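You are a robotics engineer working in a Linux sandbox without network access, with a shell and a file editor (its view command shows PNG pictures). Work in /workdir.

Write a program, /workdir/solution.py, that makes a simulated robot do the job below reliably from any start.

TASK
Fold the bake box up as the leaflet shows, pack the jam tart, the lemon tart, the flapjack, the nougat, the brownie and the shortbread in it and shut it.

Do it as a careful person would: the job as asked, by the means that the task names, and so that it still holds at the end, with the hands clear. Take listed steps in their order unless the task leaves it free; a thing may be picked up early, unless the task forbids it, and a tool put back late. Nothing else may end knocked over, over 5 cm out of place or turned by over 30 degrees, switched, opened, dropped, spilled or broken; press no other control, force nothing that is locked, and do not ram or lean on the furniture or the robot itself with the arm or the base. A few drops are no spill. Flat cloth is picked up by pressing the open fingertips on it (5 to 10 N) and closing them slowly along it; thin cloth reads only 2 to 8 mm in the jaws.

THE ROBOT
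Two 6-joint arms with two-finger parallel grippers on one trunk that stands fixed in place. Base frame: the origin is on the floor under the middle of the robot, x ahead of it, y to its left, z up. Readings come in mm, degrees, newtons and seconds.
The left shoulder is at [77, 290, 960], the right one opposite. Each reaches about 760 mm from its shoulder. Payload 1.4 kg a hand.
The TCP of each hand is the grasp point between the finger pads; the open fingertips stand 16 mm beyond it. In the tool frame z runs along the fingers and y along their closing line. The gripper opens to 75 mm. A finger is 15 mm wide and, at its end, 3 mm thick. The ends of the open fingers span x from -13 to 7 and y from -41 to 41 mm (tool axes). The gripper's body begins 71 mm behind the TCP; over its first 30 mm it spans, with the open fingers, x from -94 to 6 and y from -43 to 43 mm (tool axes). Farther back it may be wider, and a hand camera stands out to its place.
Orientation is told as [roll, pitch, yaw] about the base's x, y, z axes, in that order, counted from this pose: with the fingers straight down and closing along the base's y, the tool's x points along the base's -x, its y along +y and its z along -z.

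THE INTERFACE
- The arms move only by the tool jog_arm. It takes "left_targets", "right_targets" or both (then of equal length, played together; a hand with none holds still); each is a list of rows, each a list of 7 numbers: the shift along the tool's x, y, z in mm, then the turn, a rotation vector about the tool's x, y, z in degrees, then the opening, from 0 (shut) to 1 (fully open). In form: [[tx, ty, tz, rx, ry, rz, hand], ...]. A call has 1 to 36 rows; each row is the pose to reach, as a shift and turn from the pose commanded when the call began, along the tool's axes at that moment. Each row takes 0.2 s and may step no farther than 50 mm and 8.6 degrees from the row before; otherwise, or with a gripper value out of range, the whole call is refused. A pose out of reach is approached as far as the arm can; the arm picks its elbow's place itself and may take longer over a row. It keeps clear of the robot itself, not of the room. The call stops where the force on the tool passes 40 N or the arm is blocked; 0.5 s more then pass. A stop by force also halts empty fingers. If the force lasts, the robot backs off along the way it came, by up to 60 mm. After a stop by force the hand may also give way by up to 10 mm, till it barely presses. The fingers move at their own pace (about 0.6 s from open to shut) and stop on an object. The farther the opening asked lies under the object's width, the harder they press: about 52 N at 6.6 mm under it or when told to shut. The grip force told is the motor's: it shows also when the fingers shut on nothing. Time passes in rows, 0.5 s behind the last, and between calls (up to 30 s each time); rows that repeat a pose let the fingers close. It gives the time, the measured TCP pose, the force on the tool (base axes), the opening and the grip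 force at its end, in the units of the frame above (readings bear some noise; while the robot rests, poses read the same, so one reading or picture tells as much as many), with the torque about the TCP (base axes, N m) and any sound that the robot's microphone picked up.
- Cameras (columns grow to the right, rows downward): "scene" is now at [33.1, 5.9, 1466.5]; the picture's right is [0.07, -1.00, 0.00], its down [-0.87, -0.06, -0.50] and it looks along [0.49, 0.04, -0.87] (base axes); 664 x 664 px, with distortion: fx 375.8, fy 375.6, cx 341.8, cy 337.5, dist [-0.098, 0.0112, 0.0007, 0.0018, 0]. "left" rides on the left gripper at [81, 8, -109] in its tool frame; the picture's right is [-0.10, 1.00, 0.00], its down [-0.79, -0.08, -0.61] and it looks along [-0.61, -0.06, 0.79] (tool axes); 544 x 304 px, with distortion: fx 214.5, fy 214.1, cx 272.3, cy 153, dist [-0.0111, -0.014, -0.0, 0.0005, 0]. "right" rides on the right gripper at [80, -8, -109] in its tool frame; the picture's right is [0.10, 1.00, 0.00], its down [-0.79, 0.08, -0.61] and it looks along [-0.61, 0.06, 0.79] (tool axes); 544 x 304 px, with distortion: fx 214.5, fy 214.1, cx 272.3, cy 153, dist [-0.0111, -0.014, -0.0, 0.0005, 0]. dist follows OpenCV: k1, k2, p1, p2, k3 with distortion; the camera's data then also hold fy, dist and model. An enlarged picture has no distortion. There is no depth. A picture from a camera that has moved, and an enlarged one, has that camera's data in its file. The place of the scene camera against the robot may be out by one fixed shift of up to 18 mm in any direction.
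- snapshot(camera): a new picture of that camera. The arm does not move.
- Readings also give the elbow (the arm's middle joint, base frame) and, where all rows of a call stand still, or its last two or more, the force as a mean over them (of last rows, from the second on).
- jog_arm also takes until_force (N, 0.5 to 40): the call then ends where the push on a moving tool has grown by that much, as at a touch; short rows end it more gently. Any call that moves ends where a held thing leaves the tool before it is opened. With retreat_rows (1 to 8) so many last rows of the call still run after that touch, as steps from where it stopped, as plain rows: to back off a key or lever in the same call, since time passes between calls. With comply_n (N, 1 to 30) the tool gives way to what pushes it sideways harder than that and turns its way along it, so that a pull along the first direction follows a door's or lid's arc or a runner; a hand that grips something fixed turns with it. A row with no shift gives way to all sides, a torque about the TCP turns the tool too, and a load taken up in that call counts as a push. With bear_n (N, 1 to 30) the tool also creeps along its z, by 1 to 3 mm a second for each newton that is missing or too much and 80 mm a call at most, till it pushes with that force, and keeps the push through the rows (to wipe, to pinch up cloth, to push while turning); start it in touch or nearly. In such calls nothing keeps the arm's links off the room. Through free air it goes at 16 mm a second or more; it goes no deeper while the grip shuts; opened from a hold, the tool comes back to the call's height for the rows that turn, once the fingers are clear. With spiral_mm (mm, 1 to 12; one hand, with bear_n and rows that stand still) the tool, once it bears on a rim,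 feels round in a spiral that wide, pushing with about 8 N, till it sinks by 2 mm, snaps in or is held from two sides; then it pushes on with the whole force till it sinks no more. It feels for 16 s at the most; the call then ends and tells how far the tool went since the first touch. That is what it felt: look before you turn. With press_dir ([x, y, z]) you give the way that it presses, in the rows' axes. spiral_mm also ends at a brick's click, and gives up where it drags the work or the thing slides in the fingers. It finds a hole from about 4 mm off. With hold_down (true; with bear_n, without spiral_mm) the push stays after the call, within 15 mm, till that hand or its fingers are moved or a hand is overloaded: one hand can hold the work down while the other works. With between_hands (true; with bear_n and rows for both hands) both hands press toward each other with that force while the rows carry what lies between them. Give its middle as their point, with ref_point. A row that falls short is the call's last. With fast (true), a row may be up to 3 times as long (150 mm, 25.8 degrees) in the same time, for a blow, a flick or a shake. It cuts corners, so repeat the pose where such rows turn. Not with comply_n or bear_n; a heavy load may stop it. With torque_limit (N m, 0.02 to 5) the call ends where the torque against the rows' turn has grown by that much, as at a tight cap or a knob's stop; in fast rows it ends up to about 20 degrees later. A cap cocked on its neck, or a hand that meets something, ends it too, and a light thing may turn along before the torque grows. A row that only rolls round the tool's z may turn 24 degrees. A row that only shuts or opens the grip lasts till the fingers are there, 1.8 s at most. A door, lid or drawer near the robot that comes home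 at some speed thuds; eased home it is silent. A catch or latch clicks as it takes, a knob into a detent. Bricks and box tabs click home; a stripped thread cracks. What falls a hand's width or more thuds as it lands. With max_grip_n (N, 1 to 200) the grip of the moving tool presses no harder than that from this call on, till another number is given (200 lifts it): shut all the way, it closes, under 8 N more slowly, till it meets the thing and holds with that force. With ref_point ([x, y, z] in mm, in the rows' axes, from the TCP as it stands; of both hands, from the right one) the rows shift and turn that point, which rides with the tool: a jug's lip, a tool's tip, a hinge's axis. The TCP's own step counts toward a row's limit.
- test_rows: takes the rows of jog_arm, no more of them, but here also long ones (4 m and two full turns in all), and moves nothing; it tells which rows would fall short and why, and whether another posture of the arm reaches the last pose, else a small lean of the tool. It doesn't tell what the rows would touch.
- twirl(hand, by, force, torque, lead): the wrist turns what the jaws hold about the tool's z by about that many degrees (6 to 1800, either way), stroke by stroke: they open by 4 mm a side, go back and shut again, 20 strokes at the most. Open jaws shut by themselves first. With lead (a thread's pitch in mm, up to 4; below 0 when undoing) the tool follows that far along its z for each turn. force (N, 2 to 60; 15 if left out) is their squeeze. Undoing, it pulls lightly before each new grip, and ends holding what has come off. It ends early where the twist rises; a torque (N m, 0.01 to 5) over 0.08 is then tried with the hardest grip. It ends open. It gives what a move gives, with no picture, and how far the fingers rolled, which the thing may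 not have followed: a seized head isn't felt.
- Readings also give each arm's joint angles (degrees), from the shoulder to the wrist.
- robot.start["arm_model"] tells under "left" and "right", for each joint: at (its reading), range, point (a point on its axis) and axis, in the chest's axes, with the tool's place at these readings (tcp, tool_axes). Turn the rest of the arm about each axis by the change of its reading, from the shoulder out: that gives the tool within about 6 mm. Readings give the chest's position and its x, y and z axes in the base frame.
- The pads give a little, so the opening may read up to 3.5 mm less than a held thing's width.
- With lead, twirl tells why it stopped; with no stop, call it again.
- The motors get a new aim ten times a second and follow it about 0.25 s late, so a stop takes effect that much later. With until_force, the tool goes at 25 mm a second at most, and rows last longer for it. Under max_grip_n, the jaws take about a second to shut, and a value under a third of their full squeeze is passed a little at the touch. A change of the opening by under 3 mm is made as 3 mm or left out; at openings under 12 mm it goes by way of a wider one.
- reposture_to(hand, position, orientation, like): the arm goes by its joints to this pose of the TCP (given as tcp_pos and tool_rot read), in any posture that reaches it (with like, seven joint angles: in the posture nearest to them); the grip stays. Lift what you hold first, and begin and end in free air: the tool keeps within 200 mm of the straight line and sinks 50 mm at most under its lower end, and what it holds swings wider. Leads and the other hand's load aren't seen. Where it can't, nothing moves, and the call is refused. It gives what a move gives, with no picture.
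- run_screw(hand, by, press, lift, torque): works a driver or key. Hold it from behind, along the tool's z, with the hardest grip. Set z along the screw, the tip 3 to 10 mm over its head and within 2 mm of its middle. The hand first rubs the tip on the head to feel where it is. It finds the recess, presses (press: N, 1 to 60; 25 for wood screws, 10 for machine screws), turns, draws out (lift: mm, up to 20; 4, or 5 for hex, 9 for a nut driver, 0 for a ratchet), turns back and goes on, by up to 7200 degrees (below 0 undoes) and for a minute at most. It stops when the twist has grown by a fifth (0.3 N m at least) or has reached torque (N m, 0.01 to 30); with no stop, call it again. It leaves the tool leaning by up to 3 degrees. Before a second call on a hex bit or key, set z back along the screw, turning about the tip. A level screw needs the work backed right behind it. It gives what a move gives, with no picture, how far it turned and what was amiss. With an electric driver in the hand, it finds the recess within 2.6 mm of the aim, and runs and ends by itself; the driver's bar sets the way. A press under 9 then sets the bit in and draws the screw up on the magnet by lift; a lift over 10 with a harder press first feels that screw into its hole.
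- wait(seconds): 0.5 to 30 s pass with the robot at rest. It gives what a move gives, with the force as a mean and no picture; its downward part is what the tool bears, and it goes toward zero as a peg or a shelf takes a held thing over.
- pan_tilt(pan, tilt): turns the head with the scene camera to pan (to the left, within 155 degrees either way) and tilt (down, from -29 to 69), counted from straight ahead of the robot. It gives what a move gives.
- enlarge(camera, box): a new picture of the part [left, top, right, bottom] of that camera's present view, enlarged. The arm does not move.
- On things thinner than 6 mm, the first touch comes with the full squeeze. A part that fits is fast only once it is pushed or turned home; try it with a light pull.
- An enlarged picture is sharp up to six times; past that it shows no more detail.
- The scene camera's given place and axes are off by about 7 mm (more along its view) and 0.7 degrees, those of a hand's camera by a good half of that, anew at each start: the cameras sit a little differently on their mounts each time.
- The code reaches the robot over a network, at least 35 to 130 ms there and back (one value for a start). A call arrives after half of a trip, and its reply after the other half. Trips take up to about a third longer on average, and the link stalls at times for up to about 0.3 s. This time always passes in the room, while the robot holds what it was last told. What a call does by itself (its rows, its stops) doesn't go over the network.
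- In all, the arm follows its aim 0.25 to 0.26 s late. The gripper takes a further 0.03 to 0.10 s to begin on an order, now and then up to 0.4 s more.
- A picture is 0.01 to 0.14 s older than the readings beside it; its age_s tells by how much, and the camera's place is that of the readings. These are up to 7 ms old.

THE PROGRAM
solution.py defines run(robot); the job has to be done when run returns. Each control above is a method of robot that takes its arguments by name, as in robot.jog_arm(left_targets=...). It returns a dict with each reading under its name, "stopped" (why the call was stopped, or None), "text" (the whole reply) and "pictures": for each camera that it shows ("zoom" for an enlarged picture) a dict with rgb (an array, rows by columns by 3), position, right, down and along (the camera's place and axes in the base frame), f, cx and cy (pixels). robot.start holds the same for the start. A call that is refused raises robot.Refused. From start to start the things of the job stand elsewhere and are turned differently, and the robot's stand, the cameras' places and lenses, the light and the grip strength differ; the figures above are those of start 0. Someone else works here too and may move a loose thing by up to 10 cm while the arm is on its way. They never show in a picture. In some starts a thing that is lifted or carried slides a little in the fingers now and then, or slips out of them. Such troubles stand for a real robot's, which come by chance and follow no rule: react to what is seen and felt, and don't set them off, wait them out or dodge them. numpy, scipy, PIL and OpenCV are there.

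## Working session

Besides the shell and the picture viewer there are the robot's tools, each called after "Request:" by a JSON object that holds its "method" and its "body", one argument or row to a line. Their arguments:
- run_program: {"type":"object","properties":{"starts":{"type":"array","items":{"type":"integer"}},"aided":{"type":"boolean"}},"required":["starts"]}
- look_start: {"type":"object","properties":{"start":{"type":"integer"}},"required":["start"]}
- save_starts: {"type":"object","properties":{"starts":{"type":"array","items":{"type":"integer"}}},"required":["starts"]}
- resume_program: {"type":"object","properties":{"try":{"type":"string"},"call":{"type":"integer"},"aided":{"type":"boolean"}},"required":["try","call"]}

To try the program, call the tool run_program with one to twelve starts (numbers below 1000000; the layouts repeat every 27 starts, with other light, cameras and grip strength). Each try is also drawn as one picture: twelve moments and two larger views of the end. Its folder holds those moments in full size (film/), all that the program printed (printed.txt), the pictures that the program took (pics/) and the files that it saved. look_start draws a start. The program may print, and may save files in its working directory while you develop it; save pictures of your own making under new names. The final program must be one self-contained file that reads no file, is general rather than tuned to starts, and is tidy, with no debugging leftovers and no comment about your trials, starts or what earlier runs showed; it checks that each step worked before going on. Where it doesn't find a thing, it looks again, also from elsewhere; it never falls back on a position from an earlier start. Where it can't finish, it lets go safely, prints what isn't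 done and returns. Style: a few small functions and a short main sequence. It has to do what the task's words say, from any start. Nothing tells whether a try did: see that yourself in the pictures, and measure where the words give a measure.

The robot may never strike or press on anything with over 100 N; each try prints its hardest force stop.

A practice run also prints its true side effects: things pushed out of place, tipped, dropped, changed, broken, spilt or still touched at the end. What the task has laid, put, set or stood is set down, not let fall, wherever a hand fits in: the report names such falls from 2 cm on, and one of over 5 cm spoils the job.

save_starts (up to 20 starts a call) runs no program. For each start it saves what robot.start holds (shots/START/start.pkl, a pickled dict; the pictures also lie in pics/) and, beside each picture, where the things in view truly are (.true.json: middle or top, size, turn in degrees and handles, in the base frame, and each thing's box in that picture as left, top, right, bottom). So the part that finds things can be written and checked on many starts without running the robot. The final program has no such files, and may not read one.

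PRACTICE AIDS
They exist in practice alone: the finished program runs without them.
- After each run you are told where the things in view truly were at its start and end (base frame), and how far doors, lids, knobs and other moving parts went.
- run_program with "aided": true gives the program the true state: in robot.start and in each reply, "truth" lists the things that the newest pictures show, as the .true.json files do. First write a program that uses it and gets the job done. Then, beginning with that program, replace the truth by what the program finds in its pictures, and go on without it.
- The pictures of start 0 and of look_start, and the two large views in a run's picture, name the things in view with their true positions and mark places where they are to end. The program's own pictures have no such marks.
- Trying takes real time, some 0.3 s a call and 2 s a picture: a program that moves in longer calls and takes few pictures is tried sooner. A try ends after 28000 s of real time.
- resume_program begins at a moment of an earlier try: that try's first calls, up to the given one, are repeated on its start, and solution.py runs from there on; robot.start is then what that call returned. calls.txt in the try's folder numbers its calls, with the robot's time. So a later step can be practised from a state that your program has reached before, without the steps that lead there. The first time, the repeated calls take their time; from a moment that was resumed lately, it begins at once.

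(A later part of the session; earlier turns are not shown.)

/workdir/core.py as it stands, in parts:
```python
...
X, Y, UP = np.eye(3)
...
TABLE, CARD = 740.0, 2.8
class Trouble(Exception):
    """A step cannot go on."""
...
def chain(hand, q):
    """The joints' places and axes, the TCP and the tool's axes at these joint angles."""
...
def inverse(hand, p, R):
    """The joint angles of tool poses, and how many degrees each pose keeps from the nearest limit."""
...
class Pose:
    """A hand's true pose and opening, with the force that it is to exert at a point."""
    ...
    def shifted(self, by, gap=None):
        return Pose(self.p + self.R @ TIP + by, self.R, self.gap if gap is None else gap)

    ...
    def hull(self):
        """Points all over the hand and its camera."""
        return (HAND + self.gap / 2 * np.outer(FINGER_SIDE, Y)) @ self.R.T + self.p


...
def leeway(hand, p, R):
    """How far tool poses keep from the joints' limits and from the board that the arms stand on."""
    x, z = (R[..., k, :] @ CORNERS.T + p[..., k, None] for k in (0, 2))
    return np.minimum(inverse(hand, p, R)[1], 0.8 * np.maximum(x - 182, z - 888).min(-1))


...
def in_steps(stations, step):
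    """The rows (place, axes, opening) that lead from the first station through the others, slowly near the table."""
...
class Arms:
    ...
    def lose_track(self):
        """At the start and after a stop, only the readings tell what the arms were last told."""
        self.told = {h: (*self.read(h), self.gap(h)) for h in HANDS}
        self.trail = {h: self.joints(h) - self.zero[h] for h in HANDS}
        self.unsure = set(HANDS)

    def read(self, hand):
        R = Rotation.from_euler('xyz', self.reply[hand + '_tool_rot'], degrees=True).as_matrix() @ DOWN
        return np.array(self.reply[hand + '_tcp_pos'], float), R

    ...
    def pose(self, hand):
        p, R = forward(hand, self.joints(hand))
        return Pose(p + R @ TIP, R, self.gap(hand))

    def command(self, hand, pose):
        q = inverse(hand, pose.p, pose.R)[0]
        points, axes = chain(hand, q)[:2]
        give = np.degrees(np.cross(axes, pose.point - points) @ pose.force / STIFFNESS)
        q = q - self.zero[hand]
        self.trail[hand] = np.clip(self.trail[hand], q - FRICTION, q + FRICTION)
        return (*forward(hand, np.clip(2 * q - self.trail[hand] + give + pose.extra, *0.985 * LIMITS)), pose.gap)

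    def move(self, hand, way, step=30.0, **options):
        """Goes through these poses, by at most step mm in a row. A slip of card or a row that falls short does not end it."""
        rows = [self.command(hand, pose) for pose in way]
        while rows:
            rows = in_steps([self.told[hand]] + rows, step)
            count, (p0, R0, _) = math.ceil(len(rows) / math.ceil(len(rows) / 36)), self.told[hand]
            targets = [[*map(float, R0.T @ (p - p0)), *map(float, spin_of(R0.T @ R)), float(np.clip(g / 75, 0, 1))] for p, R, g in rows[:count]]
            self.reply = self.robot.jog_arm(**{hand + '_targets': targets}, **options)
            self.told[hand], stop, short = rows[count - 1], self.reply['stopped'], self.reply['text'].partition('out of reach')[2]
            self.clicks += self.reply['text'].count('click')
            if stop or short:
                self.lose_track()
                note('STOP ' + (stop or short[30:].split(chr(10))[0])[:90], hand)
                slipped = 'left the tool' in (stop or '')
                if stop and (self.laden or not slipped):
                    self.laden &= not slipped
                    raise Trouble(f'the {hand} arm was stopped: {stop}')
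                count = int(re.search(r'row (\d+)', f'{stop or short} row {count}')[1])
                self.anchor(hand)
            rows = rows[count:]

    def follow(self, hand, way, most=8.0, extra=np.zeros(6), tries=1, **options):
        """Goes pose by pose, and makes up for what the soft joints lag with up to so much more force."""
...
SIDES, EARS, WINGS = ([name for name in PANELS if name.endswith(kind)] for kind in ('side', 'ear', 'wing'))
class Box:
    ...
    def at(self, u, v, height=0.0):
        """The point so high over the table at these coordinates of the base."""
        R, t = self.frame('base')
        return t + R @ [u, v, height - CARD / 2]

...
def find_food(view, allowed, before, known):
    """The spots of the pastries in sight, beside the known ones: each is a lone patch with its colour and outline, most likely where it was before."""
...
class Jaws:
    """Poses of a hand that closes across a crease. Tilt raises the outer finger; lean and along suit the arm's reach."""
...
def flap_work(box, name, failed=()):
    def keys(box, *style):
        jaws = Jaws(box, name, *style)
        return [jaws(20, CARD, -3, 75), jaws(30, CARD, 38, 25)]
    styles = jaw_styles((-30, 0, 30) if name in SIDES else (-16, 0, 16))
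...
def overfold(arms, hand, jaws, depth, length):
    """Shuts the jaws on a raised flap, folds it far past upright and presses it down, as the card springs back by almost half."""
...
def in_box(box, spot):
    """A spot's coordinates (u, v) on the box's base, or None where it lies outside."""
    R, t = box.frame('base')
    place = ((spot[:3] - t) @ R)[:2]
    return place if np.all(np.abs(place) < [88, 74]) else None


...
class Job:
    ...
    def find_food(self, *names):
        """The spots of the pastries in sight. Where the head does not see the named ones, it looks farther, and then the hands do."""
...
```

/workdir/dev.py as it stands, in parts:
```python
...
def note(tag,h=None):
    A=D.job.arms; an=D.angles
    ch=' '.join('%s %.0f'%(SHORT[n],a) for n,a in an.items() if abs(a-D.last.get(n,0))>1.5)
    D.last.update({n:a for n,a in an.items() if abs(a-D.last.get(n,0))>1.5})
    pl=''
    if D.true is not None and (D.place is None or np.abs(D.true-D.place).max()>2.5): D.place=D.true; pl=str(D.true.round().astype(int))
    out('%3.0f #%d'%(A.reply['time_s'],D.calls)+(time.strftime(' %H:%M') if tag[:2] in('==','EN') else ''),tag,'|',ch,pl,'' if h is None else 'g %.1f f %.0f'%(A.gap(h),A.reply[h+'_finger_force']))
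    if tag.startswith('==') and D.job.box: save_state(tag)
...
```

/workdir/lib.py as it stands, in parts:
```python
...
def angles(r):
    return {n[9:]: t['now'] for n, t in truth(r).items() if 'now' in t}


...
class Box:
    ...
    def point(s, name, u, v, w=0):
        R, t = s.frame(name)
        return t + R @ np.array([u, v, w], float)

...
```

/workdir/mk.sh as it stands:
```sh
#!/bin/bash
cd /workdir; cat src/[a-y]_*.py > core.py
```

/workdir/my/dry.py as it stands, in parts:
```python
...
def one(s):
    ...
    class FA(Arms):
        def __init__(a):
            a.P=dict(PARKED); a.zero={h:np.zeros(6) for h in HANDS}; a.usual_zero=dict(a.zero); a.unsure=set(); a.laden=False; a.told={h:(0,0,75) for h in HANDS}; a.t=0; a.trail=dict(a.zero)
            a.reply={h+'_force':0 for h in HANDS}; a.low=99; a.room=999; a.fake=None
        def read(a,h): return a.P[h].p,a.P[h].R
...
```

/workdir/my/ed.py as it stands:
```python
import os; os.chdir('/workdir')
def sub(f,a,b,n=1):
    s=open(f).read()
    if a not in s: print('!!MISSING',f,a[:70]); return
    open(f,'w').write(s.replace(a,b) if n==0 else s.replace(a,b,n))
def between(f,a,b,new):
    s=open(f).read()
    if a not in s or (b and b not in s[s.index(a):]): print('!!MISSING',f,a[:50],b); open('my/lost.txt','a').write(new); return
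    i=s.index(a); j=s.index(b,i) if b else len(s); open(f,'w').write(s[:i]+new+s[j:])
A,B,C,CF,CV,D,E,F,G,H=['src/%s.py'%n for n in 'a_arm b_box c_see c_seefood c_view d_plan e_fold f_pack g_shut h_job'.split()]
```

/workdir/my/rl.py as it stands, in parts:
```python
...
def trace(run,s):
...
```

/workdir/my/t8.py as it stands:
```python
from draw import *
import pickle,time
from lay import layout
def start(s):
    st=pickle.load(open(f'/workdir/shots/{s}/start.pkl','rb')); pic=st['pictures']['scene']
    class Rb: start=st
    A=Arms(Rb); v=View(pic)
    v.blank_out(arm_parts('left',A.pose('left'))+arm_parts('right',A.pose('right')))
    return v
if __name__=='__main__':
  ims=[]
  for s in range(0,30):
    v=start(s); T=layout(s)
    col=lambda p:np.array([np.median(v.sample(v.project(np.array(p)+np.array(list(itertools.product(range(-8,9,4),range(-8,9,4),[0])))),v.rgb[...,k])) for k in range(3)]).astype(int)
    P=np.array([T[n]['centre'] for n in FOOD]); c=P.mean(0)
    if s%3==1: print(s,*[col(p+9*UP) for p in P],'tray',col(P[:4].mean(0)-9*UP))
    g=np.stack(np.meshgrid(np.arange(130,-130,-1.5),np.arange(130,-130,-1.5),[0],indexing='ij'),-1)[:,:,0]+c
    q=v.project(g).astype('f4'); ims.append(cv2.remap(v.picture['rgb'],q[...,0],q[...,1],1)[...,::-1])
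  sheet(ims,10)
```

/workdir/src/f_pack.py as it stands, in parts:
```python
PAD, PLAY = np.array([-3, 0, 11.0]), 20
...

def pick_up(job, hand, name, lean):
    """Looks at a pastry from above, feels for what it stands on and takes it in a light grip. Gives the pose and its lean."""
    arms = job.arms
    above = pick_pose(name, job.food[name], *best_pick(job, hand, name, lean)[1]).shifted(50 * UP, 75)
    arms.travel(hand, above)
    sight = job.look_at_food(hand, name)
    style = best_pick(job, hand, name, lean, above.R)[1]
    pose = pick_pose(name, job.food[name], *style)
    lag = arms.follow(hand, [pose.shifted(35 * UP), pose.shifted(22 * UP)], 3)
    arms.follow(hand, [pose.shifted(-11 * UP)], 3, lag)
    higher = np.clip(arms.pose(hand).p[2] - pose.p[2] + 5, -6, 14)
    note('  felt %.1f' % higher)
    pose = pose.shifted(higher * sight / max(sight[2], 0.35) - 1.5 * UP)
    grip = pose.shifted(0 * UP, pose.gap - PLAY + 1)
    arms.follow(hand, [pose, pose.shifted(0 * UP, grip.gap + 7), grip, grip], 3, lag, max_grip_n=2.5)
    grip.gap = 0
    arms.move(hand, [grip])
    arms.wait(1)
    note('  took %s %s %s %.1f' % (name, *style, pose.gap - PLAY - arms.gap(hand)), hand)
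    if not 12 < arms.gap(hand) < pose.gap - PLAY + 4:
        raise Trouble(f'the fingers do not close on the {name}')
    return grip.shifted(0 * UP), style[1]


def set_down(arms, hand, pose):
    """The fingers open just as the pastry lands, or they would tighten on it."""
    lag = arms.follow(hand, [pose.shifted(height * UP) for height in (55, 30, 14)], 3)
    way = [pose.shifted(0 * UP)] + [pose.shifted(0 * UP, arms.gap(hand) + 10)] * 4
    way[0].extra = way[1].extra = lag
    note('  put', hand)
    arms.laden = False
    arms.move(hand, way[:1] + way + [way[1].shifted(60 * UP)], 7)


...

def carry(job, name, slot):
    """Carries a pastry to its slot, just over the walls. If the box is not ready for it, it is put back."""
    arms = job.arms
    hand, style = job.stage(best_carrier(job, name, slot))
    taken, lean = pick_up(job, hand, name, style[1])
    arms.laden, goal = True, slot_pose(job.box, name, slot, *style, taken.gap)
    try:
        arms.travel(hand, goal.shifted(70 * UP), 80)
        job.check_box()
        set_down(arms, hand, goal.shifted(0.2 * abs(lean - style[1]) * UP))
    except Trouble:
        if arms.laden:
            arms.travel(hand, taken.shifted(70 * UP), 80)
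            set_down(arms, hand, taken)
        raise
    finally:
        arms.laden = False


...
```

Request:
{"method": "run_program", "body": {
  "starts": [145,86,151],
  "aided": true
}}

```text
start 145: the program ran to its end; ended at 239 s after 166 calls; force stops 0; side effects: bake jam tart broken; picture: runs/080_start145/film.png
truly, at the start (base frame, mm): bake box middle [517.0, 205.0, 741.0], turned -11.0 degrees; jam tart middle [504.0, -238.0, 752.0], turned 111.0 degrees; bake box inside top [518.0, 207.0, 743.0], turned -11.0 degrees; lemon tart middle [482.0, -165.0, 752.0], turned 99.0 degrees; flapjack middle [432.0, -259.0, 753.0], turned 110.0 degrees; nougat middle [410.0, -187.0, 754.0], turned 103.0 degrees; brownie middle [360.0, -281.0, 754.0], turned 114.0 degrees; shortbread middle [338.0, -208.0, 752.0], turned 101.0 degrees; bake box left front ear middle [385.0, 126.0, 741.0], turned to -0.0 degrees (shut 90.0, open 0.0); baking tray middle [421.0, -223.0, 744.0], turned 106.0 degrees; bake box left side middle [404.0, 227.0, 741.0], turned to 0.0 degrees (shut 90.0, open 0.0); bake box inner wall middle [489.0, 54.0, 741.0], turned to 0.0 degrees (shut 90.0, open 0.0); bake box wall top middle [494.0, 80.0, 741.0], turned to -0.0 degrees (shut 90.0, open 0.0); bake box front wall middle [499.0, 107.0, 741.0], turned to -0.0 degrees (shut 90.0, open 0.0); bake box left back ear middle [423.0, 325.0, 741.0], turned to 0.0 degrees (shut 90.0, open 0.0); bake box right front ear middle [611.0, 84.0, 741.0], turned to -0.0 degrees (shut 90.0, open 0.0)
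truly, at the end (base frame, mm): bake box middle [517.0, 205.0, 741.0], turned -11.0 degrees; jam tart middle [518.0, -242.0, 752.0], turned 131.0 degrees; bake box inside top [518.0, 207.0, 743.0], turned -11.0 degrees; lemon tart middle [482.0, -165.0, 752.0], turned 99.0 degrees; flapjack middle [432.0, -260.0, 753.0], turned 110.0 degrees; nougat middle [410.0, -187.0, 754.0], turned 103.0 degrees; brownie middle [378.0, -274.0, 754.0], turned 114.0 degrees; shortbread middle [355.0, -206.0, 752.0], turned 99.0 degrees; baking tray middle [421.0, -223.0, 744.0], turned 106.0 degrees; bake box inner wall middle [489.0, 54.0, 741.0], turned to 0.0 degrees (shut 90.0, open 0.0); bake box wall top middle [494.0, 80.0, 741.0], turned to -0.0 degrees (shut 90.0, open 0.0); bake box left lid wing middle [451.0, 420.0, 741.0], turned to 0.0 degrees (shut 90.0, open 0.0); bake box right front ear middle [611.0, 84.0, 741.0], turned to -0.0 degrees (shut 90.0, open 0.0); bake box front wall middle [499.0, 107.0, 741.0], turned to -0.0 degrees (shut 90.0, open 0.0); bake box left back ear middle [423.0, 325.0, 741.0], turned to 0.0 degrees (shut 90.0, open 0.0); bake box left front ear middle [385.0, 126.0, 741.0], turned to -0.0 degrees (shut 90.0, open 0.0)
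truly, parts that move: bake box left front ear turns from 90 (shut) to 0 (open) degrees: -0 at the start, -0 to -0 on the way, -0 at the end; bake box left side turns from 90 (shut) to 0 (open) degrees: 0 at the start, 0 to 0 on the way, 0 at the end; bake box inner wall turns from 90 (shut) to 0 (open) degrees: 0 at the start, 0 to 0 on the way, 0 at the end; bake box wall top turns from 90 (shut) to 0 (open) degrees: -0 at the start, -0 to -0 on the way, -0 at the end; bake box front wall turns from 90 (shut) to 0 (open) degrees: -0 at the start, -0 to -0 on the way, -0 at the end; bake box left back ear turns from 90 (shut) to 0 (open) degrees: 0 at the start, 0 to 0 on the way, 0 at the end; bake box right front ear turns from 90 (shut) to 0 (open) degrees: -0 at the start, -0 to -0 on the way, -0 at the end; bake box left lid wing turns from 90 (shut) to 0 (open) degrees: 0 at the start, 0 to 0 on the way, 0 at the end

start 86: the program ran to its end; ended at 251 s after 171 calls; force stops 0; side effects: bake shortbread broken; picture: runs/080_start86/film.png
truly, at the start (base frame, mm): bake box middle [499.0, 241.0, 741.0], turned -39.0 degrees; jam tart middle [486.0, -157.0, 752.0], turned -21.0 degrees; bake box inside top [500.0, 243.0, 743.0], turned -39.0 degrees; lemon tart middle [555.0, -190.0, 752.0], turned -33.0 degrees; flapjack middle [520.0, -89.0, 753.0], turned -22.0 degrees; nougat middle [588.0, -123.0, 754.0], turned -29.0 degrees; brownie middle [553.0, -22.0, 754.0], turned -18.0 degrees; shortbread middle [621.0, -56.0, 752.0], turned -31.0 degrees; bake box left front ear middle [345.0, 234.0, 741.0], turned to -0.0 degrees (shut 90.0, open 0.0); bake box inner wall middle [402.0, 122.0, 741.0], turned to 0.0 degrees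 (shut 90.0, open 0.0); bake box wall top middle [419.0, 143.0, 741.0], turned to -0.0 degrees (shut 90.0, open 0.0); bake box front wall middle [436.0, 164.0, 741.0], turned to -0.0 degrees (shut 90.0, open 0.0); bake box left side middle [409.0, 314.0, 741.0], turned to 0.0 degrees (shut 90.0, open 0.0); bake box right front ear middle [524.0, 89.0, 741.0], turned to -0.0 degrees (shut 90.0, open 0.0); bake box right side middle [588.0, 169.0, 741.0], turned to 0.0 degrees (shut 90.0, open 0.0); bake box left back ear middle [472.0, 391.0, 741.0], turned to 0.0 degrees (shut 90.0, open 0.0)
truly, at the end (base frame, mm): bake box middle [499.0, 241.0, 741.0], turned -39.0 degrees; jam tart middle [493.0, -158.0, 752.0], turned -15.0 degrees; bake box inside top [500.0, 243.0, 743.0], turned -39.0 degrees; lemon tart middle [555.0, -190.0, 752.0], turned -33.0 degrees; flapjack middle [520.0, -89.0, 753.0], turned -22.0 degrees; nougat middle [588.0, -123.0, 754.0], turned -29.0 degrees; brownie middle [559.0, -12.0, 754.0], turned -20.0 degrees; shortbread middle [629.0, -41.0, 752.0], turned -32.0 degrees; baking tray middle [553.0, -106.0, 744.0], turned -26.0 degrees; bake box right front ear middle [524.0, 89.0, 741.0], turned to -0.0 degrees (shut 90.0, open 0.0); bake box inner wall middle [402.0, 122.0, 741.0], turned to 0.0 degrees (shut 90.0, open 0.0); bake box wall top middle [419.0, 143.0, 741.0], turned to -0.0 degrees (shut 90.0, open 0.0); bake box front wall middle [436.0, 164.0, 741.0], turned to -0.0 degrees (shut 90.0, open 0.0); bake box right side middle [588.0, 169.0, 741.0], turned to 0.0 degrees (shut 90.0, open 0.0); bake box left side middle [409.0, 314.0, 741.0], turned to 0.0 degrees (shut 90.0, open 0.0); bake box left back ear middle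 [472.0, 391.0, 741.0], turned to 0.0 degrees (shut 90.0, open 0.0)
truly, parts that move: bake box left front ear turns from 90 (shut) to 0 (open) degrees: -0 at the start, -0 to -0 on the way, -0 at the end; bake box inner wall turns from 90 (shut) to 0 (open) degrees: 0 at the start, 0 to 0 on the way, 0 at the end; bake box wall top turns from 90 (shut) to 0 (open) degrees: -0 at the start, -0 to -0 on the way, -0 at the end; bake box front wall turns from 90 (shut) to 0 (open) degrees: -0 at the start, -0 to -0 on the way, -0 at the end; bake box left side turns from 90 (shut) to 0 (open) degrees: 0 at the start, 0 to 0 on the way, 0 at the end; bake box right front ear turns from 90 (shut) to 0 (open) degrees: -0 at the start, -0 to -0 on the way, -0 at the end; bake box right side turns from 90 (shut) to 0 (open) degrees: 0 at the start, 0 to 0 on the way, 0 at the end; bake box left back ear turns from 90 (shut) to 0 (open) degrees: 0 at the start, 0 to 0 on the way, 0 at the end

start 151: the program ran to its end; ended at 239 s after 171 calls; force stops 0; side effects: none; picture: runs/080_start151/film.png
truly, at the start (base frame, mm): bake box middle [517.0, 256.0, 741.0], turned -24.0 degrees; jam tart middle [507.0, -244.0, 752.0], turned -5.0 degrees; bake box inside top [518.0, 257.0, 743.0], turned -24.0 degrees; lemon tart middle [582.0, -257.0, 752.0], turned -17.0 degrees; flapjack middle [520.0, -170.0, 753.0], turned -6.0 degrees; nougat middle [595.0, -183.0, 754.0], turned -13.0 degrees; brownie middle [533.0, -96.0, 754.0], turned -2.0 degrees; shortbread middle [607.0, -109.0, 752.0], turned -15.0 degrees; bake box left front ear middle [370.0, 209.0, 741.0], turned to -0.0 degrees (shut 90.0, open 0.0); bake box inner wall middle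 [454.0, 115.0, 741.0], turned to 0.0 degrees (shut 90.0, open 0.0); bake box wall top middle [465.0, 140.0, 741.0], turned to -0.0 degrees (shut 90.0, open 0.0); bake box front wall middle [476.0, 164.0, 741.0], turned to -0.0 degrees (shut 90.0, open 0.0); bake box left side middle [412.0, 303.0, 741.0], turned to 0.0 degrees (shut 90.0, open 0.0); bake box right front ear middle [580.0, 115.0, 741.0], turned to -0.0 degrees (shut 90.0, open 0.0); bake box left back ear middle [453.0, 394.0, 741.0], turned to 0.0 degrees (shut 90.0, open 0.0); bake box right side middle [622.0, 208.0, 741.0], turned to 0.0 degrees (shut 90.0, open 0.0)
truly, at the end (base frame, mm): bake box middle [517.0, 256.0, 741.0], turned -24.0 degrees; jam tart middle [518.0, -241.0, 752.0], turned 0.0 degrees; bake box inside top [518.0, 257.0, 743.0], turned -24.0 degrees; lemon tart middle [582.0, -257.0, 752.0], turned -17.0 degrees; flapjack middle [520.0, -170.0, 753.0], turned -6.0 degrees; nougat middle [594.0, -184.0, 754.0], turned -12.0 degrees; brownie middle [539.0, -99.0, 754.0], turned -2.0 degrees; shortbread middle [606.0, -137.0, 752.0], turned -21.0 degrees; baking tray middle [557.0, -176.0, 744.0], turned -10.0 degrees; bake box left back ear middle [453.0, 394.0, 741.0], turned to 0.0 degrees (shut 90.0, open 0.0); bake box left side middle [412.0, 303.0, 741.0], turned to 0.0 degrees (shut 90.0, open 0.0); bake box left lid wing middle [503.0, 479.0, 741.0], turned to 0.0 degrees (shut 90.0, open 0.0); bake box inner wall middle [454.0, 115.0, 741.0], turned to 0.0 degrees (shut 90.0, open 0.0); bake box right front ear middle [580.0, 115.0, 741.0], turned to -0.0 degrees (shut 90.0, open 0.0); bake box wall top middle [465.0, 140.0, 741.0], turned to -0.0 degrees (shut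 90.0, open 0.0); bake box left front ear middle [370.0, 209.0, 741.0], turned to -0.0 degrees (shut 90.0, open 0.0)
truly, parts that move: bake box left front ear turns from 90 (shut) to 0 (open) degrees: -0 at the start, -0 to -0 on the way, -0 at the end; bake box inner wall turns from 90 (shut) to 0 (open) degrees: 0 at the start, 0 to 0 on the way, 0 at the end; bake box wall top turns from 90 (shut) to 0 (open) degrees: -0 at the start, -0 to -0 on the way, -0 at the end; bake box front wall turns from 90 (shut) to 0 (open) degrees: -0 at the start, -0 to -0 on the way, -0 at the end; bake box left side turns from 90 (shut) to 0 (open) degrees: 0 at the start, 0 to 0 on the way, 0 at the end; bake box right front ear turns from 90 (shut) to 0 (open) degrees: -0 at the start, -0 to -0 on the way, -0 at the end; bake box left back ear turns from 90 (shut) to 0 (open) degrees: 0 at the start, 0 to 0 on the way, 0 at the end; bake box right side turns from 90 (shut) to 0 (open) degrees: 0 at the start, 0 to 0 on the way, 0 at the end
```

```bash
cd /workdir; grep -h -E "^(sh|br|ja) |STOP|TROUB" runs/080_*/log.txt
```

```text
107 #57 STOP stopped in row 1 (right hand): the held thing left the tool; the commanded pose is now the |   g 38.6 f 3
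117 #66 STOP stopped in row 1 (right hand): the held thing left the tool; the commanded pose is now the |   g 38.5 f 3
127 #75 STOP stopped in row 1 (right hand): the held thing left the tool; the commanded pose is now the |   g 38.5 f 3
137 #84 STOP stopped in row 1 (right hand): the held thing left the tool; the commanded pose is now the |   g 38.4 f 4
sh 0.1 5.4/3 5.4/3 5.4/3 | 0.4 4.0/2 4.0/2 4.0/2 | 0.0 5.4/4 5.4/3 5.5/3 | 0.4 4.1/2 4.1/2 4.1/2 | 0.0 5.4/3 5.4/3 5.4/3 | 0.3 4.0/2 4.1/2 4.0/3 | -0.1 5.6/4 5.6/4 5.6/4
154 #97 STOP stopped in row 1 (right hand): the held thing left the tool; the commanded pose is now the |   g 32.1 f 5
160 #102 STOP stopped in row 1 (right hand): the held thing left the tool; the commanded pose is now the |   g 33.7 f 3
170 #111 STOP stopped in row 1 (right hand): the held thing left the tool; the commanded pose is now the |   g 33.7 f 3
181 #120 STOP stopped in row 1 (right hand): the held thing left the tool; the commanded pose is now the |   g 33.6 f 3
br 0.3 5.9/5 5.9/6 5.9/5 | -0.1 4.3/3 4.3/3 4.3/3 | 0.4 3.8/3 3.8/2 3.8/2 | -0.1 4.4/3 4.4/2 4.3/3 | 0.3 3.8/3 3.8/3 3.8/3 | -0.1 4.4/3 4.4/4 4.4/3 | 0.4 3.8/3 3.8/2 4.0/2
202 #137 STOP stopped in row 1 (right hand): the held thing left the tool; the commanded pose is now the |   g 36.7 f 2
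209 #142 STOP stopped in row 1 (right hand): the held thing left the tool; the commanded pose is now the |   g 37.9 f 0
ja 0.1 5.3/3 5.5/3 5.5/2 | 0.4 4.3/0 4.1/1 4.2/1 | 0.2 3.6/0 4.5/0 4.5/0 | -0.4 4.5/0 4.5/0 4.3/0 | 0.6 4.5/0 4.5/0 4.5/0 | 0.4 4.5/0 4.5/0 4.5/0 | 0.5 4.5/0 4.5/0 4.5/0
118 #66 STOP stopped in row 1 (right hand): the held thing left the tool; the commanded pose is now the |   g 23.4 f 5
133 #79 STOP stopped in row 1 (right hand): the held thing left the tool; the commanded pose is now the |   g 23.2 f 7
sh -0.2 4.0/5 4.0/4 4.0/4 | 0.0 4.2/4 4.2/4 4.2/5 | 0.2 4.8/6 4.6/5 4.8/6 | -0.4 4.0/5 4.0/4 4.0/4 | 0.0 4.2/5 4.2/5 4.2/5 | 0.2 4.8/6 4.8/6 4.8/7 | -0.2 4.2/4 4.2/4 4.2/5
154 #96 STOP stopped in row 1 (right hand): the held thing left the tool; the commanded pose is now the |   g 32.6 f 4
164 #105 STOP stopped in row 1 (right hand): the held thing left the tool; the commanded pose is now the |   g 33.2 f 4
173 #114 STOP stopped in row 1 (right hand): the held thing left the tool; the commanded pose is now the |   g 32.0 f 5
178 #119 STOP stopped in row 1 (right hand): the held thing left the tool; the commanded pose is now the |   g 33.6 f 3
184 #124 STOP stopped in row 1 (right hand): the held thing left the tool; the commanded pose is now the |   g 32.0 f 5
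br 0.2 5.4/5 5.4/4 5.4/4 | 0.4 4.0/3 4.0/3 4.0/3 | 0.0 4.8/3 4.8/3 4.8/3 | -0.2 4.2/3 4.4/3 4.4/4 | 0.2 5.8/5 5.8/5 6.0/4 | 0.0 4.4/3 4.4/3 4.4/4 | 0.2 6.0/5 6.0/5 6.0/5
200 #137 STOP stopped in row 1 (right hand): the held thing left the tool; the commanded pose is now the |   g 37.2 f 3
206 #142 STOP stopped in row 1 (right hand): the held thing left the tool; the commanded pose is now the |   g 37.6 f 2
216 #151 STOP stopped in row 1 (right hand): the held thing left the tool; the commanded pose is now the |   g 36.0 f 3
222 #156 STOP stopped in row 1 (right hand): the held thing left the tool; the commanded pose is now the |   g 37.4 f 2
227 #162 STOP stopped in row 1 (right hand): the held thing left the tool; the commanded pose is now the |   g 37.6 f 2
233 #167 STOP stopped in row 1 (right hand): the held thing left the tool; the commanded pose is now the |   g 37.6 f 0
ja 0.0 4.8/3 4.8/3 5.0/2 | 0.0 4.6/3 4.6/2 4.6/2 | -0.4 4.2/2 4.2/2 4.4/1 | 0.4 6.0/4 6.0/4 6.0/3 | -0.2 4.6/2 4.6/2 4.6/1 | -0.4 4.4/1 4.4/2 4.4/2 | 0.2 4.4/0 4.4/0 4.4/0
116 #61 STOP stopped in row 1 (right hand): the held thing left the tool; the commanded pose is now the |   g 38.8 f 4
122 #66 STOP stopped in row 1 (right hand): the held thing left the tool; the commanded pose is now the |   g 38.4 f 4
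sh 0.1 5.2/3 5.2/3 5.2/4 | 0.2 5.2/3 5.2/3 5.2/3 | 0.4 5.6/3 5.6/4 5.6/3 | -0.5 4.0/0 4.6/0 4.6/0 | 0.5 4.6/0 4.6/0 4.6/0 | 0.5 4.7/0 4.7/0 4.7/0 | -0.4 4.7/0 4.7/0 4.7/0
159 #95 STOP stopped in row 1 (right hand): the held thing left the tool; the commanded pose is now the |   g 33.7 f 3
164 #100 STOP stopped in row 1 (right hand): the held thing left the tool; the commanded pose is now the |   g 32.8 f 4
171 #105 STOP stopped in row 1 (right hand): the held thing left the tool; the commanded pose is now the |   g 32.6 f 4
177 #110 STOP stopped in row 1 (right hand): the held thing left the tool; the commanded pose is now the |   g 32.6 f 5
183 #115 STOP stopped in row 1 (right hand): the held thing left the tool; the commanded pose is now the |   g 32.5 f 5
188 #120 STOP stopped in row 1 (right hand): the held thing left the tool; the commanded pose is now the |   g 32.5 f 4
195 #125 STOP stopped in row 1 (right hand): the held thing left the tool; the commanded pose is now the |   g 32.1 f 6
br -0.1 4.3/3 4.3/3 4.3/4 | 0.2 5.0/4 5.0/4 5.0/4 | 0.2 5.4/4 5.4/4 5.4/4 | 0.5 5.4/4 5.4/4 5.4/4 | 0.5 5.5/5 5.5/5 5.5/5 | -0.4 5.5/5 5.5/4 5.5/5 | -0.4 5.9/5 5.9/5 5.9/5
217 #142 STOP stopped in row 1 (right hand): the held thing left the tool; the commanded pose is now the |   g 37.4 f 2
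223 #147 STOP stopped in row 1 (right hand): the held thing left the tool; the commanded pose is now the |   g 36.6 f 3
228 #152 STOP stopped in row 1 (right hand): the held thing left the tool; the commanded pose is now the |   g 36.7 f 2
233 #157 STOP stopped in row 1 (right hand): the held thing left the tool; the commanded pose is now the |   g 35.9 f 3
239 #162 STOP stopped in row 1 (right hand): the held thing left the tool; the commanded pose is now the |   g 35.0 f 3
246 #167 STOP stopped in row 1 (right hand): the held thing left the tool; the commanded pose is now the |   g 36.6 f 2
ja 0.5 6.6/4 4.9/3 4.9/2 | -0.1 4.6/2 4.6/2 4.8/2 | -0.4 5.4/3 5.4/3 5.4/2 | 0.6 5.3/3 5.3/3 5.4/3 | 0.4 6.1/3 6.1/4 6.1/3 | 0.0 5.3/3 4.4/0 4.4/0 | 0.5 5.4/2 5.4/2 5.3/3
```

```bash
cd /workdir && grep -h "TEXT" runs/079_start156/log.txt runs/077_*/log.txt | cut -c1-260 | head -5; grep -v "STOP  can" runs/079_start156/log.txt | sed -n 1,48p | cut -c1-140 | grep -v TEXT; sed -n '100,102p;114,117p' runs/079_start156/calls.txt | cut -c1-200
```

```text
   TEXT left hand out of reach, approached as far as the arm can: row 7 (row 7: the arm would meet the robot's body; short by 15.0 mm and 6.0 degrees)
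   TEXT stopped in row 9 (left hand): the force on the tool passed its limit at 50 N (the readings are from after the stop); the commanded pose is now the measured one
   TEXT stopped in row 15 (left hand): the held thing left the tool; the commanded pose is now the measured one
   TEXT right hand out of reach, approached as far as the arm can: row 1 (row 1: the arm would meet the other arm; short by 6.0 mm and 1.0 degrees)
  0 #0 02:54 == get_ready () |  [297 150 -28   0] 
 66 #33 cal 8 rms 0.41 |   
 78 #39   a0 0.98 [-4 -5  0]  |   
 85 #43   a1 0.97 [-2  0  0]  |   
 92 #47   a2 0.97 [-3 -1  0]  |   
 92 #48   food3 le[7 0 0] no[7 0 6] ja[9 0 0] sh[ 8 -1 -2] br[  8   0 -90] fl[7 1 4] |   
 92 #48 02:56 == fold_flap ('right side', 85) |   
 92 #48 plan 24 left (1, 0, 0) None |   
113 #53   stroke 15.4/20.8 chord 60.6 | RS 14  g 53.3 f 0
122 #59   s4 0.99 [ 0 -1  0] RS=12 |   
122 #59 plan 24 left (1, 0, 0) None |   
139 #64   stroke 15.4/21.8 chord 55.9 | RS 62  g 49.3 f 2
149 #70   s5 0.95 [0 0 1] RS=32 | RS 31  
149 #70 plan 23 left (1, 0, 0) None |   
166 #75   stroke 22.6/28.0 chord 45.9 | RS 99  g 39.2 f 0
176 #81   s6 0.96 [0 0 1] RS=55 | RS 53  
176 #81 plan 24 left (1, 0, 0) None |   
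192 #86   tilted | RFE -2 RS 136 RBE -2  g 25.9 f 2
194 #88   over 25.5 [-2.1, 0.5, 23.2] |   g 25.9 f 2
204 #94   s7 0.98 [0 0 0] RS=77 | RS 76  
204 #94 plan 24 left (1, 0, 0) None |   
219 #99   tilted | RFE -9 RS 140 RBE -9  g 35.3 f 3
227 #102   over 35.1 [0.6, 0.2, 1.8] | RFE -5 RS 126 RBE -5  g 34.2 f 1
237 #109   s8 0.97 [0 0 0] RS=82 | RS 83 [287 157 -29   0] 
237 #109 plan 21 left (1, 0, 0) None |   
607 #356 STOP stopped in row 9 (left hand): the force on the tool passed its limit at 50 N (the readings |   g 52.6 f 0
607 #356 TROUBLE the left arm was stopped: stopped in row 9 (left hand): the force on the tool passed its limit at 50 N (the readings are fr
618 #365   s9 0.97 [ 0 -1  1] RS=84 |   
618 #365 03:10 == fold_flap ('right side', 85) |   
618 #365 plan -4 -> 25 (array([120., -20.,  20.]), 'left', ('right side', 1, 0)) |   
636 #369   slid | RS 89 [367 173 -17   0] g 2.9 f 12
644 #375   s10 0.97 [0 1 1]  | RS 83  
644 #375 plan 25 left (1, 0, 0) None |   
660 #380   tilted | RFE -15 RS 142 RBE -15  g 35.6 f 3
667 #382   over 36.4 [1.8, 0.3, 30.4] | RFE -79 RS 162 RBE -79  g 36.0 f 4
677 #388   s11 0.95 [0 1 0] RS=94 !RFE=-4 !RBE=-1 | RFE -39 RS 94 RBE -39  
677 #388 03:11 == fold_flap ('left side', 85) |   
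677 #388 plan 14 left (1, 0, 0) None |   
690 #392 STOP stopped in row 4 (left hand): the force on the tool passed its limit at 40 N (the readings |  [371 172 -16   0] g 62.6 f 0
690 #392 TROUBLE the left arm was stopped: stopped in row 4 (left hand): the force on the tool passed its limit at 40 N (the readings are fr
703 #401   s12 0.95 [-1  1  1] LS=1 !RFE=-4 !RBE=-2 |   
703 #401 03:12 == fold_flap ('left side', 85) |   
703 #401 plan 14 -> 25 (array([20.,  0., 60.]), 'left', ('right side', 1, 0)) |   
718 #405   slid | RS 89 [396 174  44   1] g 2.5 f 23
725 #411   s13 0.93 [0 1 0] !RFE=-3 !RBE=-0 |   
725 #411 plan 25 left (-1, 0, 0) None |   
100 221.0 s jog_arm
101 221.9 s reposture_to
102 227.4 s wait
114 250.7 s jog_arm
115 251.5 s reposture_to
116 253.7 s jog_arm
117 255.1 s reposture_to
```

```bash
cd /workdir/my && python3 - <<'E'
from rl import *
for n,name,A,box,true,food in trace(79,156):
    if n in (99,100,101,113,114,116,120,158,180,300,354,356,392):
        p,R=A.read('left'); P=Pose(p+R@TIP,R,A.gap('left')); q=inverse('left',p,R)[0]; J=chain('left',q)[0]; H=P.hull(); i=H[:,0].argmin()
        print(n,q.round(),'tip',P.point.round(),'minx',H[i].round(),HAND[i].round(),'j3',J[3].round(),'j4',J[4].round(),'lee %.0f'%leeway('left',p,R),A.reply['left_force'])
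E
```

```text
99 [-43.  24. 154. -30.   8.  78.] tip [337. 133. 743.] minx [191. 144. 901.] [ -60.  -28. -190.] j3 [202. 168. 959.] j4 [231. 141. 896.] lee 13 [-2.6, 2.1, 28.5]
100 [-40.  23. 137.   5.   2.  78.] tip [335. 134. 745.] minx [220.  92. 843.] [ -94.  -55. -100.] j3 [261. 133. 993.] j4 [275. 121. 921.] lee 30 [2.3, -2.3, 20.3]
101 [-40.  22. 137.   2.   4.  79.] tip [354. 125. 756.] minx [231.  86. 847.] [ -94.  -55. -100.] j3 [263. 132. 997.] j4 [281. 117. 927.] lee 38 [3.0, -3.2, 1.2]
113 [-38.  34. 115.  32.  -1.  80.] tip [346. 128. 743.] minx [256.  72. 832.] [-94. -55. -72.] j3 [332.  89. 999.] j4 [331.  90. 925.] lee 38 [1.1, -1.6, 20.9]
114 [-41.  20. 149. -13.   5.  78.] tip [333. 136. 748.] minx [202. 103. 829.] [ -94.  -55. -100.] j3 [222. 157. 980.] j4 [245. 137. 912.] lee 16 [0.0, -0.7, 23.8]
116 [-42.  20. 155. -25.   7.  78.] tip [332. 136. 751.] minx [190. 149. 912.] [ -60.  -28. -190.] j3 [202. 171. 970.] j4 [229. 146. 906.] lee 10 [-0.2, -0.9, 19.4]
120 [-43.  19. 157. -27.   7.  78.] tip [328. 138. 752.] minx [185. 152. 911.] [ -60.  -28. -190.] j3 [196. 175. 969.] j4 [224. 149. 906.] lee 6 [0.6, 0.3, 16.6]
158 [-43.  19. 157. -26.   8.  78.] tip [325. 146. 752.] minx [181. 154. 912.] [ -60.  -28. -190.] j3 [193. 176. 970.] j4 [221. 151. 906.] lee 4 [-2.8, 1.0, 22.1]
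180 [-43.  19. 157. -26.   9.  78.] tip [325. 149. 752.] minx [181. 153. 912.] [ -60.  -28. -190.] j3 [193. 176. 970.] j4 [220. 151. 906.] lee 4 [-3.2, 0.7, 22.0]
300 [-43.  19. 158. -25.  12.  78.] tip [325. 158. 750.] minx [179. 154. 908.] [ -60.  -28. -190.] j3 [192. 177. 968.] j4 [218. 152. 903.] lee 3 [-1.5, 2.2, 22.8]
354 [-43.  19. 158. -25.  14.  78.] tip [326. 169. 751.] minx [178. 155. 907.] [ -60.  -28. -190.] j3 [192. 178. 968.] j4 [218. 155. 902.] lee 4 [-2.6, 1.9, 22.3]
356 [-43.  19. 157. -27.  17.  79.] tip [337. 168. 761.] minx [180. 151. 907.] [ -60.  -28. -190.] j3 [192. 176. 969.] j4 [219. 151. 905.] lee 11 [-0.6, 0.0, 0.4]
392 [-14.  17. 147.  16.  -2. -88.] tip [267. 200. 741.] minx [211. 211. 811.] [  5.  25. -55.] j3 [277. 247. 996.] j4 [278. 247. 922.] lee 24 [-0.9, 0.2, 0.7]
```

```bash
cd /workdir/my && python3 - <<'E'
from rl import *
class Rec(Arms):
    def move(a,h,way,step=30,**k):
        for x in way:
            p,R,g=a.command(h,x); P=Pose(p+R@TIP,R,g); q=inverse('left',p,R)[0]; J=chain('left',q)[0]; H=P.hull()
            d=np.hypot(np.maximum(H[:,0]-170,0),np.maximum(H[:,2]-880,0)); i=d.argmin()
            if d[i]<32: print(q.round(),'tip',P.point.round(),'near %.0f'%d[i],H[i].round(),HAND[i].round(),'j3',J[3].round(),'j4',J[4].round(),'lee cmd %.0f true %.0f'%(leeway('left',p,R),leeway('left',x.p,x.R)))
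        print('--',len(way))
    def gap(a,h): return 20
    def wait(a,t): pass
core.note=lambda *a:0
for n,name,A,box,true,food in trace(79,156):
    if n in (94,109):
        A.__class__=Rec; A.lose_track(); r=box.angles['right side']; depth=min(68-47.2*np.cos(np.radians(r)),1.27*47.2)
        overfold(A,'left',Jaws(box,'right side',1,0,0),depth,47.2); print('=====')
E
```

```text
-- 5
[-39.  31. 134.  15.  -3.  77.] tip [286. 157. 707.] near 29 [199. 103. 800.] [-94. -55. -72.] j3 [274. 126. 965.] j4 [274. 126. 891.] lee cmd 13 true 39
[-40.  29. 139.  10.  -2.  77.] tip [277. 164. 706.] near 17 [187. 110. 797.] [-94. -55. -72.] j3 [258. 136. 963.] j4 [259. 135. 889.] lee cmd 4 true 39
[-40.  28. 144.   6.  -1.  76.] tip [268. 171. 704.] near 6 [176. 119. 820.] [ -94.  -55. -100.] j3 [242. 146. 960.] j4 [245. 143. 887.] lee cmd -5 true 34
[-41.  27. 148.   0.  -1.  76.] tip [261. 178. 700.] near 0 [166. 125. 786.] [-94. -55. -72.] j3 [227. 156. 957.] j4 [232. 152. 883.] lee cmd -14 true 30
[-41.  27. 152.  -6.   0.  75.] tip [255. 184. 697.] near 0 [156. 133. 779.] [-94. -55. -72.] j3 [212. 166. 951.] j4 [219. 160. 878.] lee cmd -23 true 26
[-42.  29. 156. -13.   2.  75.] tip [247. 192. 689.] near 0 [165. 161. 753.] [-68. -25. -55.] j3 [198. 175. 943.] j4 [205. 168. 870.] lee cmd -32 true 22
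[-42.  29. 156. -13.   2.  75.] tip [246. 193. 689.] near 0 [165. 161. 752.] [-68. -25. -55.] j3 [197. 176. 942.] j4 [205. 169. 869.] lee cmd -32 true 22
[-42.  29. 157. -13.   2.  75.] tip [245. 193. 688.] near 0 [165. 161. 752.] [-68. -25. -55.] j3 [196. 176. 942.] j4 [204. 169. 869.] lee cmd -33 true 22
[-42.  29. 157. -14.   2.  75.] tip [244. 194. 688.] near 0 [165. 161. 752.] [-68. -25. -55.] j3 [195. 177. 941.] j4 [203. 170. 868.] lee cmd -34 true 21
[-42.  29. 157. -14.   2.  75.] tip [244. 194. 687.] near 0 [166. 160. 751.] [-68. -25. -55.] j3 [195. 177. 941.] j4 [202. 170. 868.] lee cmd -34 true 21
[-42.  29. 157. -14.   2.  75.] tip [243. 195. 687.] near 0 [166. 160. 751.] [-68. -25. -55.] j3 [194. 178. 940.] j4 [201. 171. 867.] lee cmd -35 true 20
[-43.  29. 157. -15.   2.  74.] tip [242. 195. 686.] near 0 [166. 160. 751.] [-68. -25. -55.] j3 [193. 178. 940.] j4 [201. 171. 867.] lee cmd -36 true 20
-- 15
[-41.  25. 149.  -1.   0.  76.] tip [267. 175. 708.] near 0 [168. 124. 791.] [-94. -55. -72.] j3 [223. 158. 963.] j4 [230. 152. 890.] lee cmd -13 true 26
[-39.  31. 139.  25.  -8.  76.] tip [210. 197. 706.] near 0 [167. 150. 790.] [-68. -25. -55.] j3 [260. 136. 954.] j4 [245. 149. 883.] lee cmd -26 true 38
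-- 2
[-42.  23. 152. -20.   6.  77.] tip [322. 144. 733.] near 22 [192. 109. 814.] [ -94.  -55. -100.] j3 [211. 164. 965.] j4 [234. 143. 897.] lee cmd 8 true 23
-- 4
=====
-- 5
[-39.  30. 133.  18.  -4.  78.] tip [283. 157. 711.] near 28 [198. 103. 806.] [-94. -55. -72.] j3 [277. 124. 969.] j4 [276. 125. 895.] lee cmd 13 true 39
[-40.  28. 138.  13.  -3.  78.] tip [274. 164. 711.] near 16 [186. 111. 803.] [-94. -55. -72.] j3 [261. 134. 968.] j4 [261. 134. 894.] lee cmd 3 true 38
[-40.  26. 143.   9.  -2.  77.] tip [265. 171. 709.] near 5 [175. 119. 800.] [-94. -55. -72.] j3 [245. 144. 967.] j4 [247. 143. 893.] lee cmd -6 true 32
[-41.  25. 147.   4.  -2.  77.] tip [257. 178. 707.] near 0 [164. 127. 795.] [-94. -55. -72.] j3 [229. 155. 964.] j4 [233. 152. 890.] lee cmd -15 true 27
[-41.  24. 152.  -1.  -1.  76.] tip [250. 185. 704.] near 0 [168. 155. 772.] [-68. -25. -55.] j3 [214. 165. 960.] j4 [219. 160. 886.] lee cmd -24 true 22
[-42.  25. 156.  -8.   0.  76.] tip [243. 191. 700.] near 0 [160. 162. 765.] [-68. -25. -55.] j3 [199. 175. 955.] j4 [206. 168. 881.] lee cmd -33 true 17
[-43.  26. 160. -15.   1.  75.] tip [236. 199. 693.] near 0 [166. 180. 744.] [-52. -19. -42.] j3 [185. 184. 946.] j4 [193. 177. 873.] lee cmd -42 true 13
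[-43.  27. 160. -15.   1.  75.] tip [235. 200. 692.] near 0 [166. 180. 743.] [-52. -19. -42.] j3 [184. 185. 946.] j4 [192. 178. 873.] lee cmd -42 true 12
[-43.  27. 160. -15.   1.  75.] tip [234. 200. 692.] near 0 [166. 180. 743.] [-52. -19. -42.] j3 [184. 185. 945.] j4 [192. 178. 872.] lee cmd -43 true 11
[-43.  27. 160. -16.   1.  75.] tip [233. 201. 691.] near 0 [167. 180. 743.] [-52. -19. -42.] j3 [183. 186. 945.] j4 [191. 178. 872.] lee cmd -44 true 10
[-43.  27. 161. -16.   1.  75.] tip [232. 201. 691.] near 0 [167. 180. 743.] [-52. -19. -42.] j3 [182. 186. 944.] j4 [190. 179. 871.] lee cmd -44 true 10
[-43.  27. 161. -17.   1.  75.] tip [232. 202. 690.] near 0 [167. 180. 742.] [-52. -19. -42.] j3 [181. 187. 944.] j4 [189. 179. 871.] lee cmd -45 true 9
[-43.  27. 161. -17.   2.  75.] tip [231. 202. 690.] near 0 [168. 180. 742.] [-52. -19. -42.] j3 [180. 187. 943.] j4 [188. 180. 870.] lee cmd -46 true 8
-- 15
[-42.  22. 153.  -2.  -0.  76.] tip [254. 182. 711.] near 0 [155. 134. 794.] [-94. -55. -72.] j3 [210. 167. 966.] j4 [217. 161. 893.] lee cmd -24 true 14
[-40.  28. 143.  24.  -8.  77.] tip [198. 205. 711.] near 0 [166. 180. 766.] [-42. -14. -30.] j3 [246. 145. 960.] j4 [232. 157. 888.] lee cmd -36 true 26
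-- 2
[-43.  21. 156. -21.   6.  77.] tip [308. 153. 732.] near 7 [177. 120. 814.] [ -94.  -55. -100.] j3 [198. 173. 965.] j4 [220. 153. 897.] lee cmd -4 true 11
[-41.  21. 149. -13.   4.  79.] tip [325. 141. 739.] near 28 [198. 108. 825.] [ -94.  -55. -100.] j3 [222. 159. 975.] j4 [244. 140. 907.] lee cmd 12 true 23
-- 4
=====
```

```bash
cd /workdir && PYTHONPATH=my python3 - <<'E'
from ed import *
sub(A,"""        rows = [self.command(hand, pose) for pose in way]
        while rows:
            rows = in_steps([self.told[hand]] + rows, step)
""","""        rows = in_steps([self.told[hand]] + [self.command(hand, pose) for pose in way], step)
        while rows:
            due, rows = len(rows), in_steps([self.told[hand]] + rows, step)
""")
sub(A,"            rows = rows[count:]\n","            rows = rows[max(count, len(rows) - due + 1):]\n")
sub(E,"return [jaws(20, CARD, -3, 75), jaws(30, CARD, 38, 25)]","return [jaws(20, CARD, -3, 75), jaws(60 if name in SIDES else 30, CARD, 38, 25)]")
s=open(F).read(); a=s.index("    grip = pose.shifted(0 * UP, pose.gap - PLAY + 1)"); b=s.index("def set_down")
s=s[:a]+'''    arms.follow(hand, [pose, pose.shifted(0 * UP, pose.gap - PLAY + 8)], 3, lag)
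    return close_lightly(arms, hand, pose, name), style[1]


'''+s[b:]
s=s.replace('''def pick_up(''','''def close_lightly(arms, hand, pose, name):
    """Closes the jaws by position, to a ninth under the pastry's size, as a grip by force would overshoot and dent it."""
    size = pose.gap - PLAY
    for gap in [size + 3, *(0.89 * size - 3.3 * np.arange(4))]:
        pose.gap = gap
        arms.move(hand, [pose], max_grip_n=200)
        arms.wait(0.5)
        if gap < size and arms.reply[hand + '_finger_force'] > 1:
            note('  took %s - - %.1f' % (name, size - arms.gap(hand)), hand)
            return pose.shifted(0 * UP)
    raise Trouble(f'the {name} is not between the fingers')


def pick_up(''')
s=s.replace('''    arms.follow(hand, [pose, pose.shifted(0 * UP, pose.gap - PLAY + 8)], 3, lag)
''','''    arms.follow(hand, [pose, pose], 3, lag)
''')
s=s.replace('''    """The fingers open just as the pastry lands, or they would tighten on it."""
''','''    """Lowers a pastry and opens the fingers just as it lands."""
''')
open(F,'w').write(s)
sub(F,"""        carry(job, name, slot)
        now =""","""        carry(job, name, slot)
        job.food[name] = np.r_[job.box.at(*slot), 0]
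        now =""")
E
./mk.sh; sed -n '/^def close_lightly/,/^def best_carrier/p;/^def pack/,$p' src/f_pack.py
```

```text
def close_lightly(arms, hand, pose, name):
    """Closes the jaws by position, to a ninth under the pastry's size, as a grip by force would overshoot and dent it."""
    size = pose.gap - PLAY
    for gap in [size + 3, *(0.89 * size - 3.3 * np.arange(4))]:
        pose.gap = gap
        arms.move(hand, [pose], max_grip_n=200)
        arms.wait(0.5)
        if gap < size and arms.reply[hand + '_finger_force'] > 1:
            note('  took %s - - %.1f' % (name, size - arms.gap(hand)), hand)
            return pose.shifted(0 * UP)
    raise Trouble(f'the {name} is not between the fingers')


def pick_up(job, hand, name, lean):
    """Looks at a pastry from above, feels for what it stands on and takes it in a light grip. Gives the pose and its lean."""
    arms = job.arms
    above = pick_pose(name, job.food[name], *best_pick(job, hand, name, lean)[1]).shifted(50 * UP, 75)
    arms.travel(hand, above)
    sight = job.look_at_food(hand, name)
    style = best_pick(job, hand, name, lean, above.R)[1]
    pose = pick_pose(name, job.food[name], *style)
    lag = arms.follow(hand, [pose.shifted(35 * UP), pose.shifted(22 * UP)], 3)
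    arms.follow(hand, [pose.shifted(-11 * UP)], 3, lag)
    higher = np.clip(arms.pose(hand).p[2] - pose.p[2] + 5, -6, 14)
    note('  felt %.1f' % higher)
    pose = pose.shifted(higher * sight / max(sight[2], 0.35) - 1.5 * UP)
    arms.follow(hand, [pose, pose], 3, lag)
    return close_lightly(arms, hand, pose, name), style[1]


def set_down(arms, hand, pose):
    """Lowers a pastry and opens the fingers just as it lands."""
    lag = arms.follow(hand, [pose.shifted(height * UP) for height in (55, 30, 14)], 3)
    way = [pose.shifted(0 * UP)] + [pose.shifted(0 * UP, arms.gap(hand) + 10)] * 4
    way[0].extra = way[1].extra = lag
    note('  put', hand)
    arms.laden = False
    arms.move(hand, way[:1] + way + [way[1].shifted(60 * UP)], 7)


def best_carrier(job, name, slot):
def pack(job, name):
    """Puts a pastry in the box, unless it lies there, and sees to it that it has not stayed behind."""
    was = job.find_food(name)[name]
    slot = in_box(job.box, was)
    if slot is None:
        slot = free_slot(job, name)
        carry(job, name, slot)
        job.food[name] = np.r_[job.box.at(*slot), 0]
        now = job.find_food().get(name)
        if now is not None and in_box(job.box, now) is None and np.linalg.norm((now - was)[:2]) < 130:
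            raise Trouble(f'the {name} has not come along')
    job.packed[name] = slot
```

```bash
cd /workdir && PYTHONPATH=my python3 - <<'E'
from ed import *
sub(F,"if now is not None and in_box(job.box, now) is None and np.linalg.norm((now - was)[:2]) < 130:","if now is not None and in_box(job.box, now) is None:")
sub(F,"""    was = job.find_food(name)[name]
    slot = in_box(job.box, was)
""","""    slot = in_box(job.box, job.find_food(name)[name])
""")
E
./mk.sh; sed -i "s/a.reply={h+'_force':0 for h in HANDS}/a.reply={h+k:2 for h in HANDS for k in('_force','_finger_force')}/" my/dry.py; cd my; time python3 dry.py 21 24 2 3 12 25 22 9; cd ..; cat > solution.py <<'E'
import sys; sys.path.insert(0,'/workdir')
import dev
def run(robot): dev.run(robot,False)
E
cp -r src my/src_v11
```

```text
21 f132 913s cpu28 sl7 N(15 l-9 boardz56rg60) S(20 l-8 boardz58rg64)
24 f104 929s cpu34 sl9 raise_front(6)
2 f244 937s cpu28 sl8 
3 f224 950s cpu36 sl10 raise_front(6)
12 f184 904s cpu27 sl7 
25 f180 955s cpu30 sl10 raise_front(6) raise_back>(21 l-5 j3=93z111lg26)
22 f168 949s cpu32 sl10 raise_back(21 l-9 j3=97z111lg26)
9 f220 951s cpu26 sl10 
real	2m8.944s
user	3m52.506s
sys	0m10.389s
```

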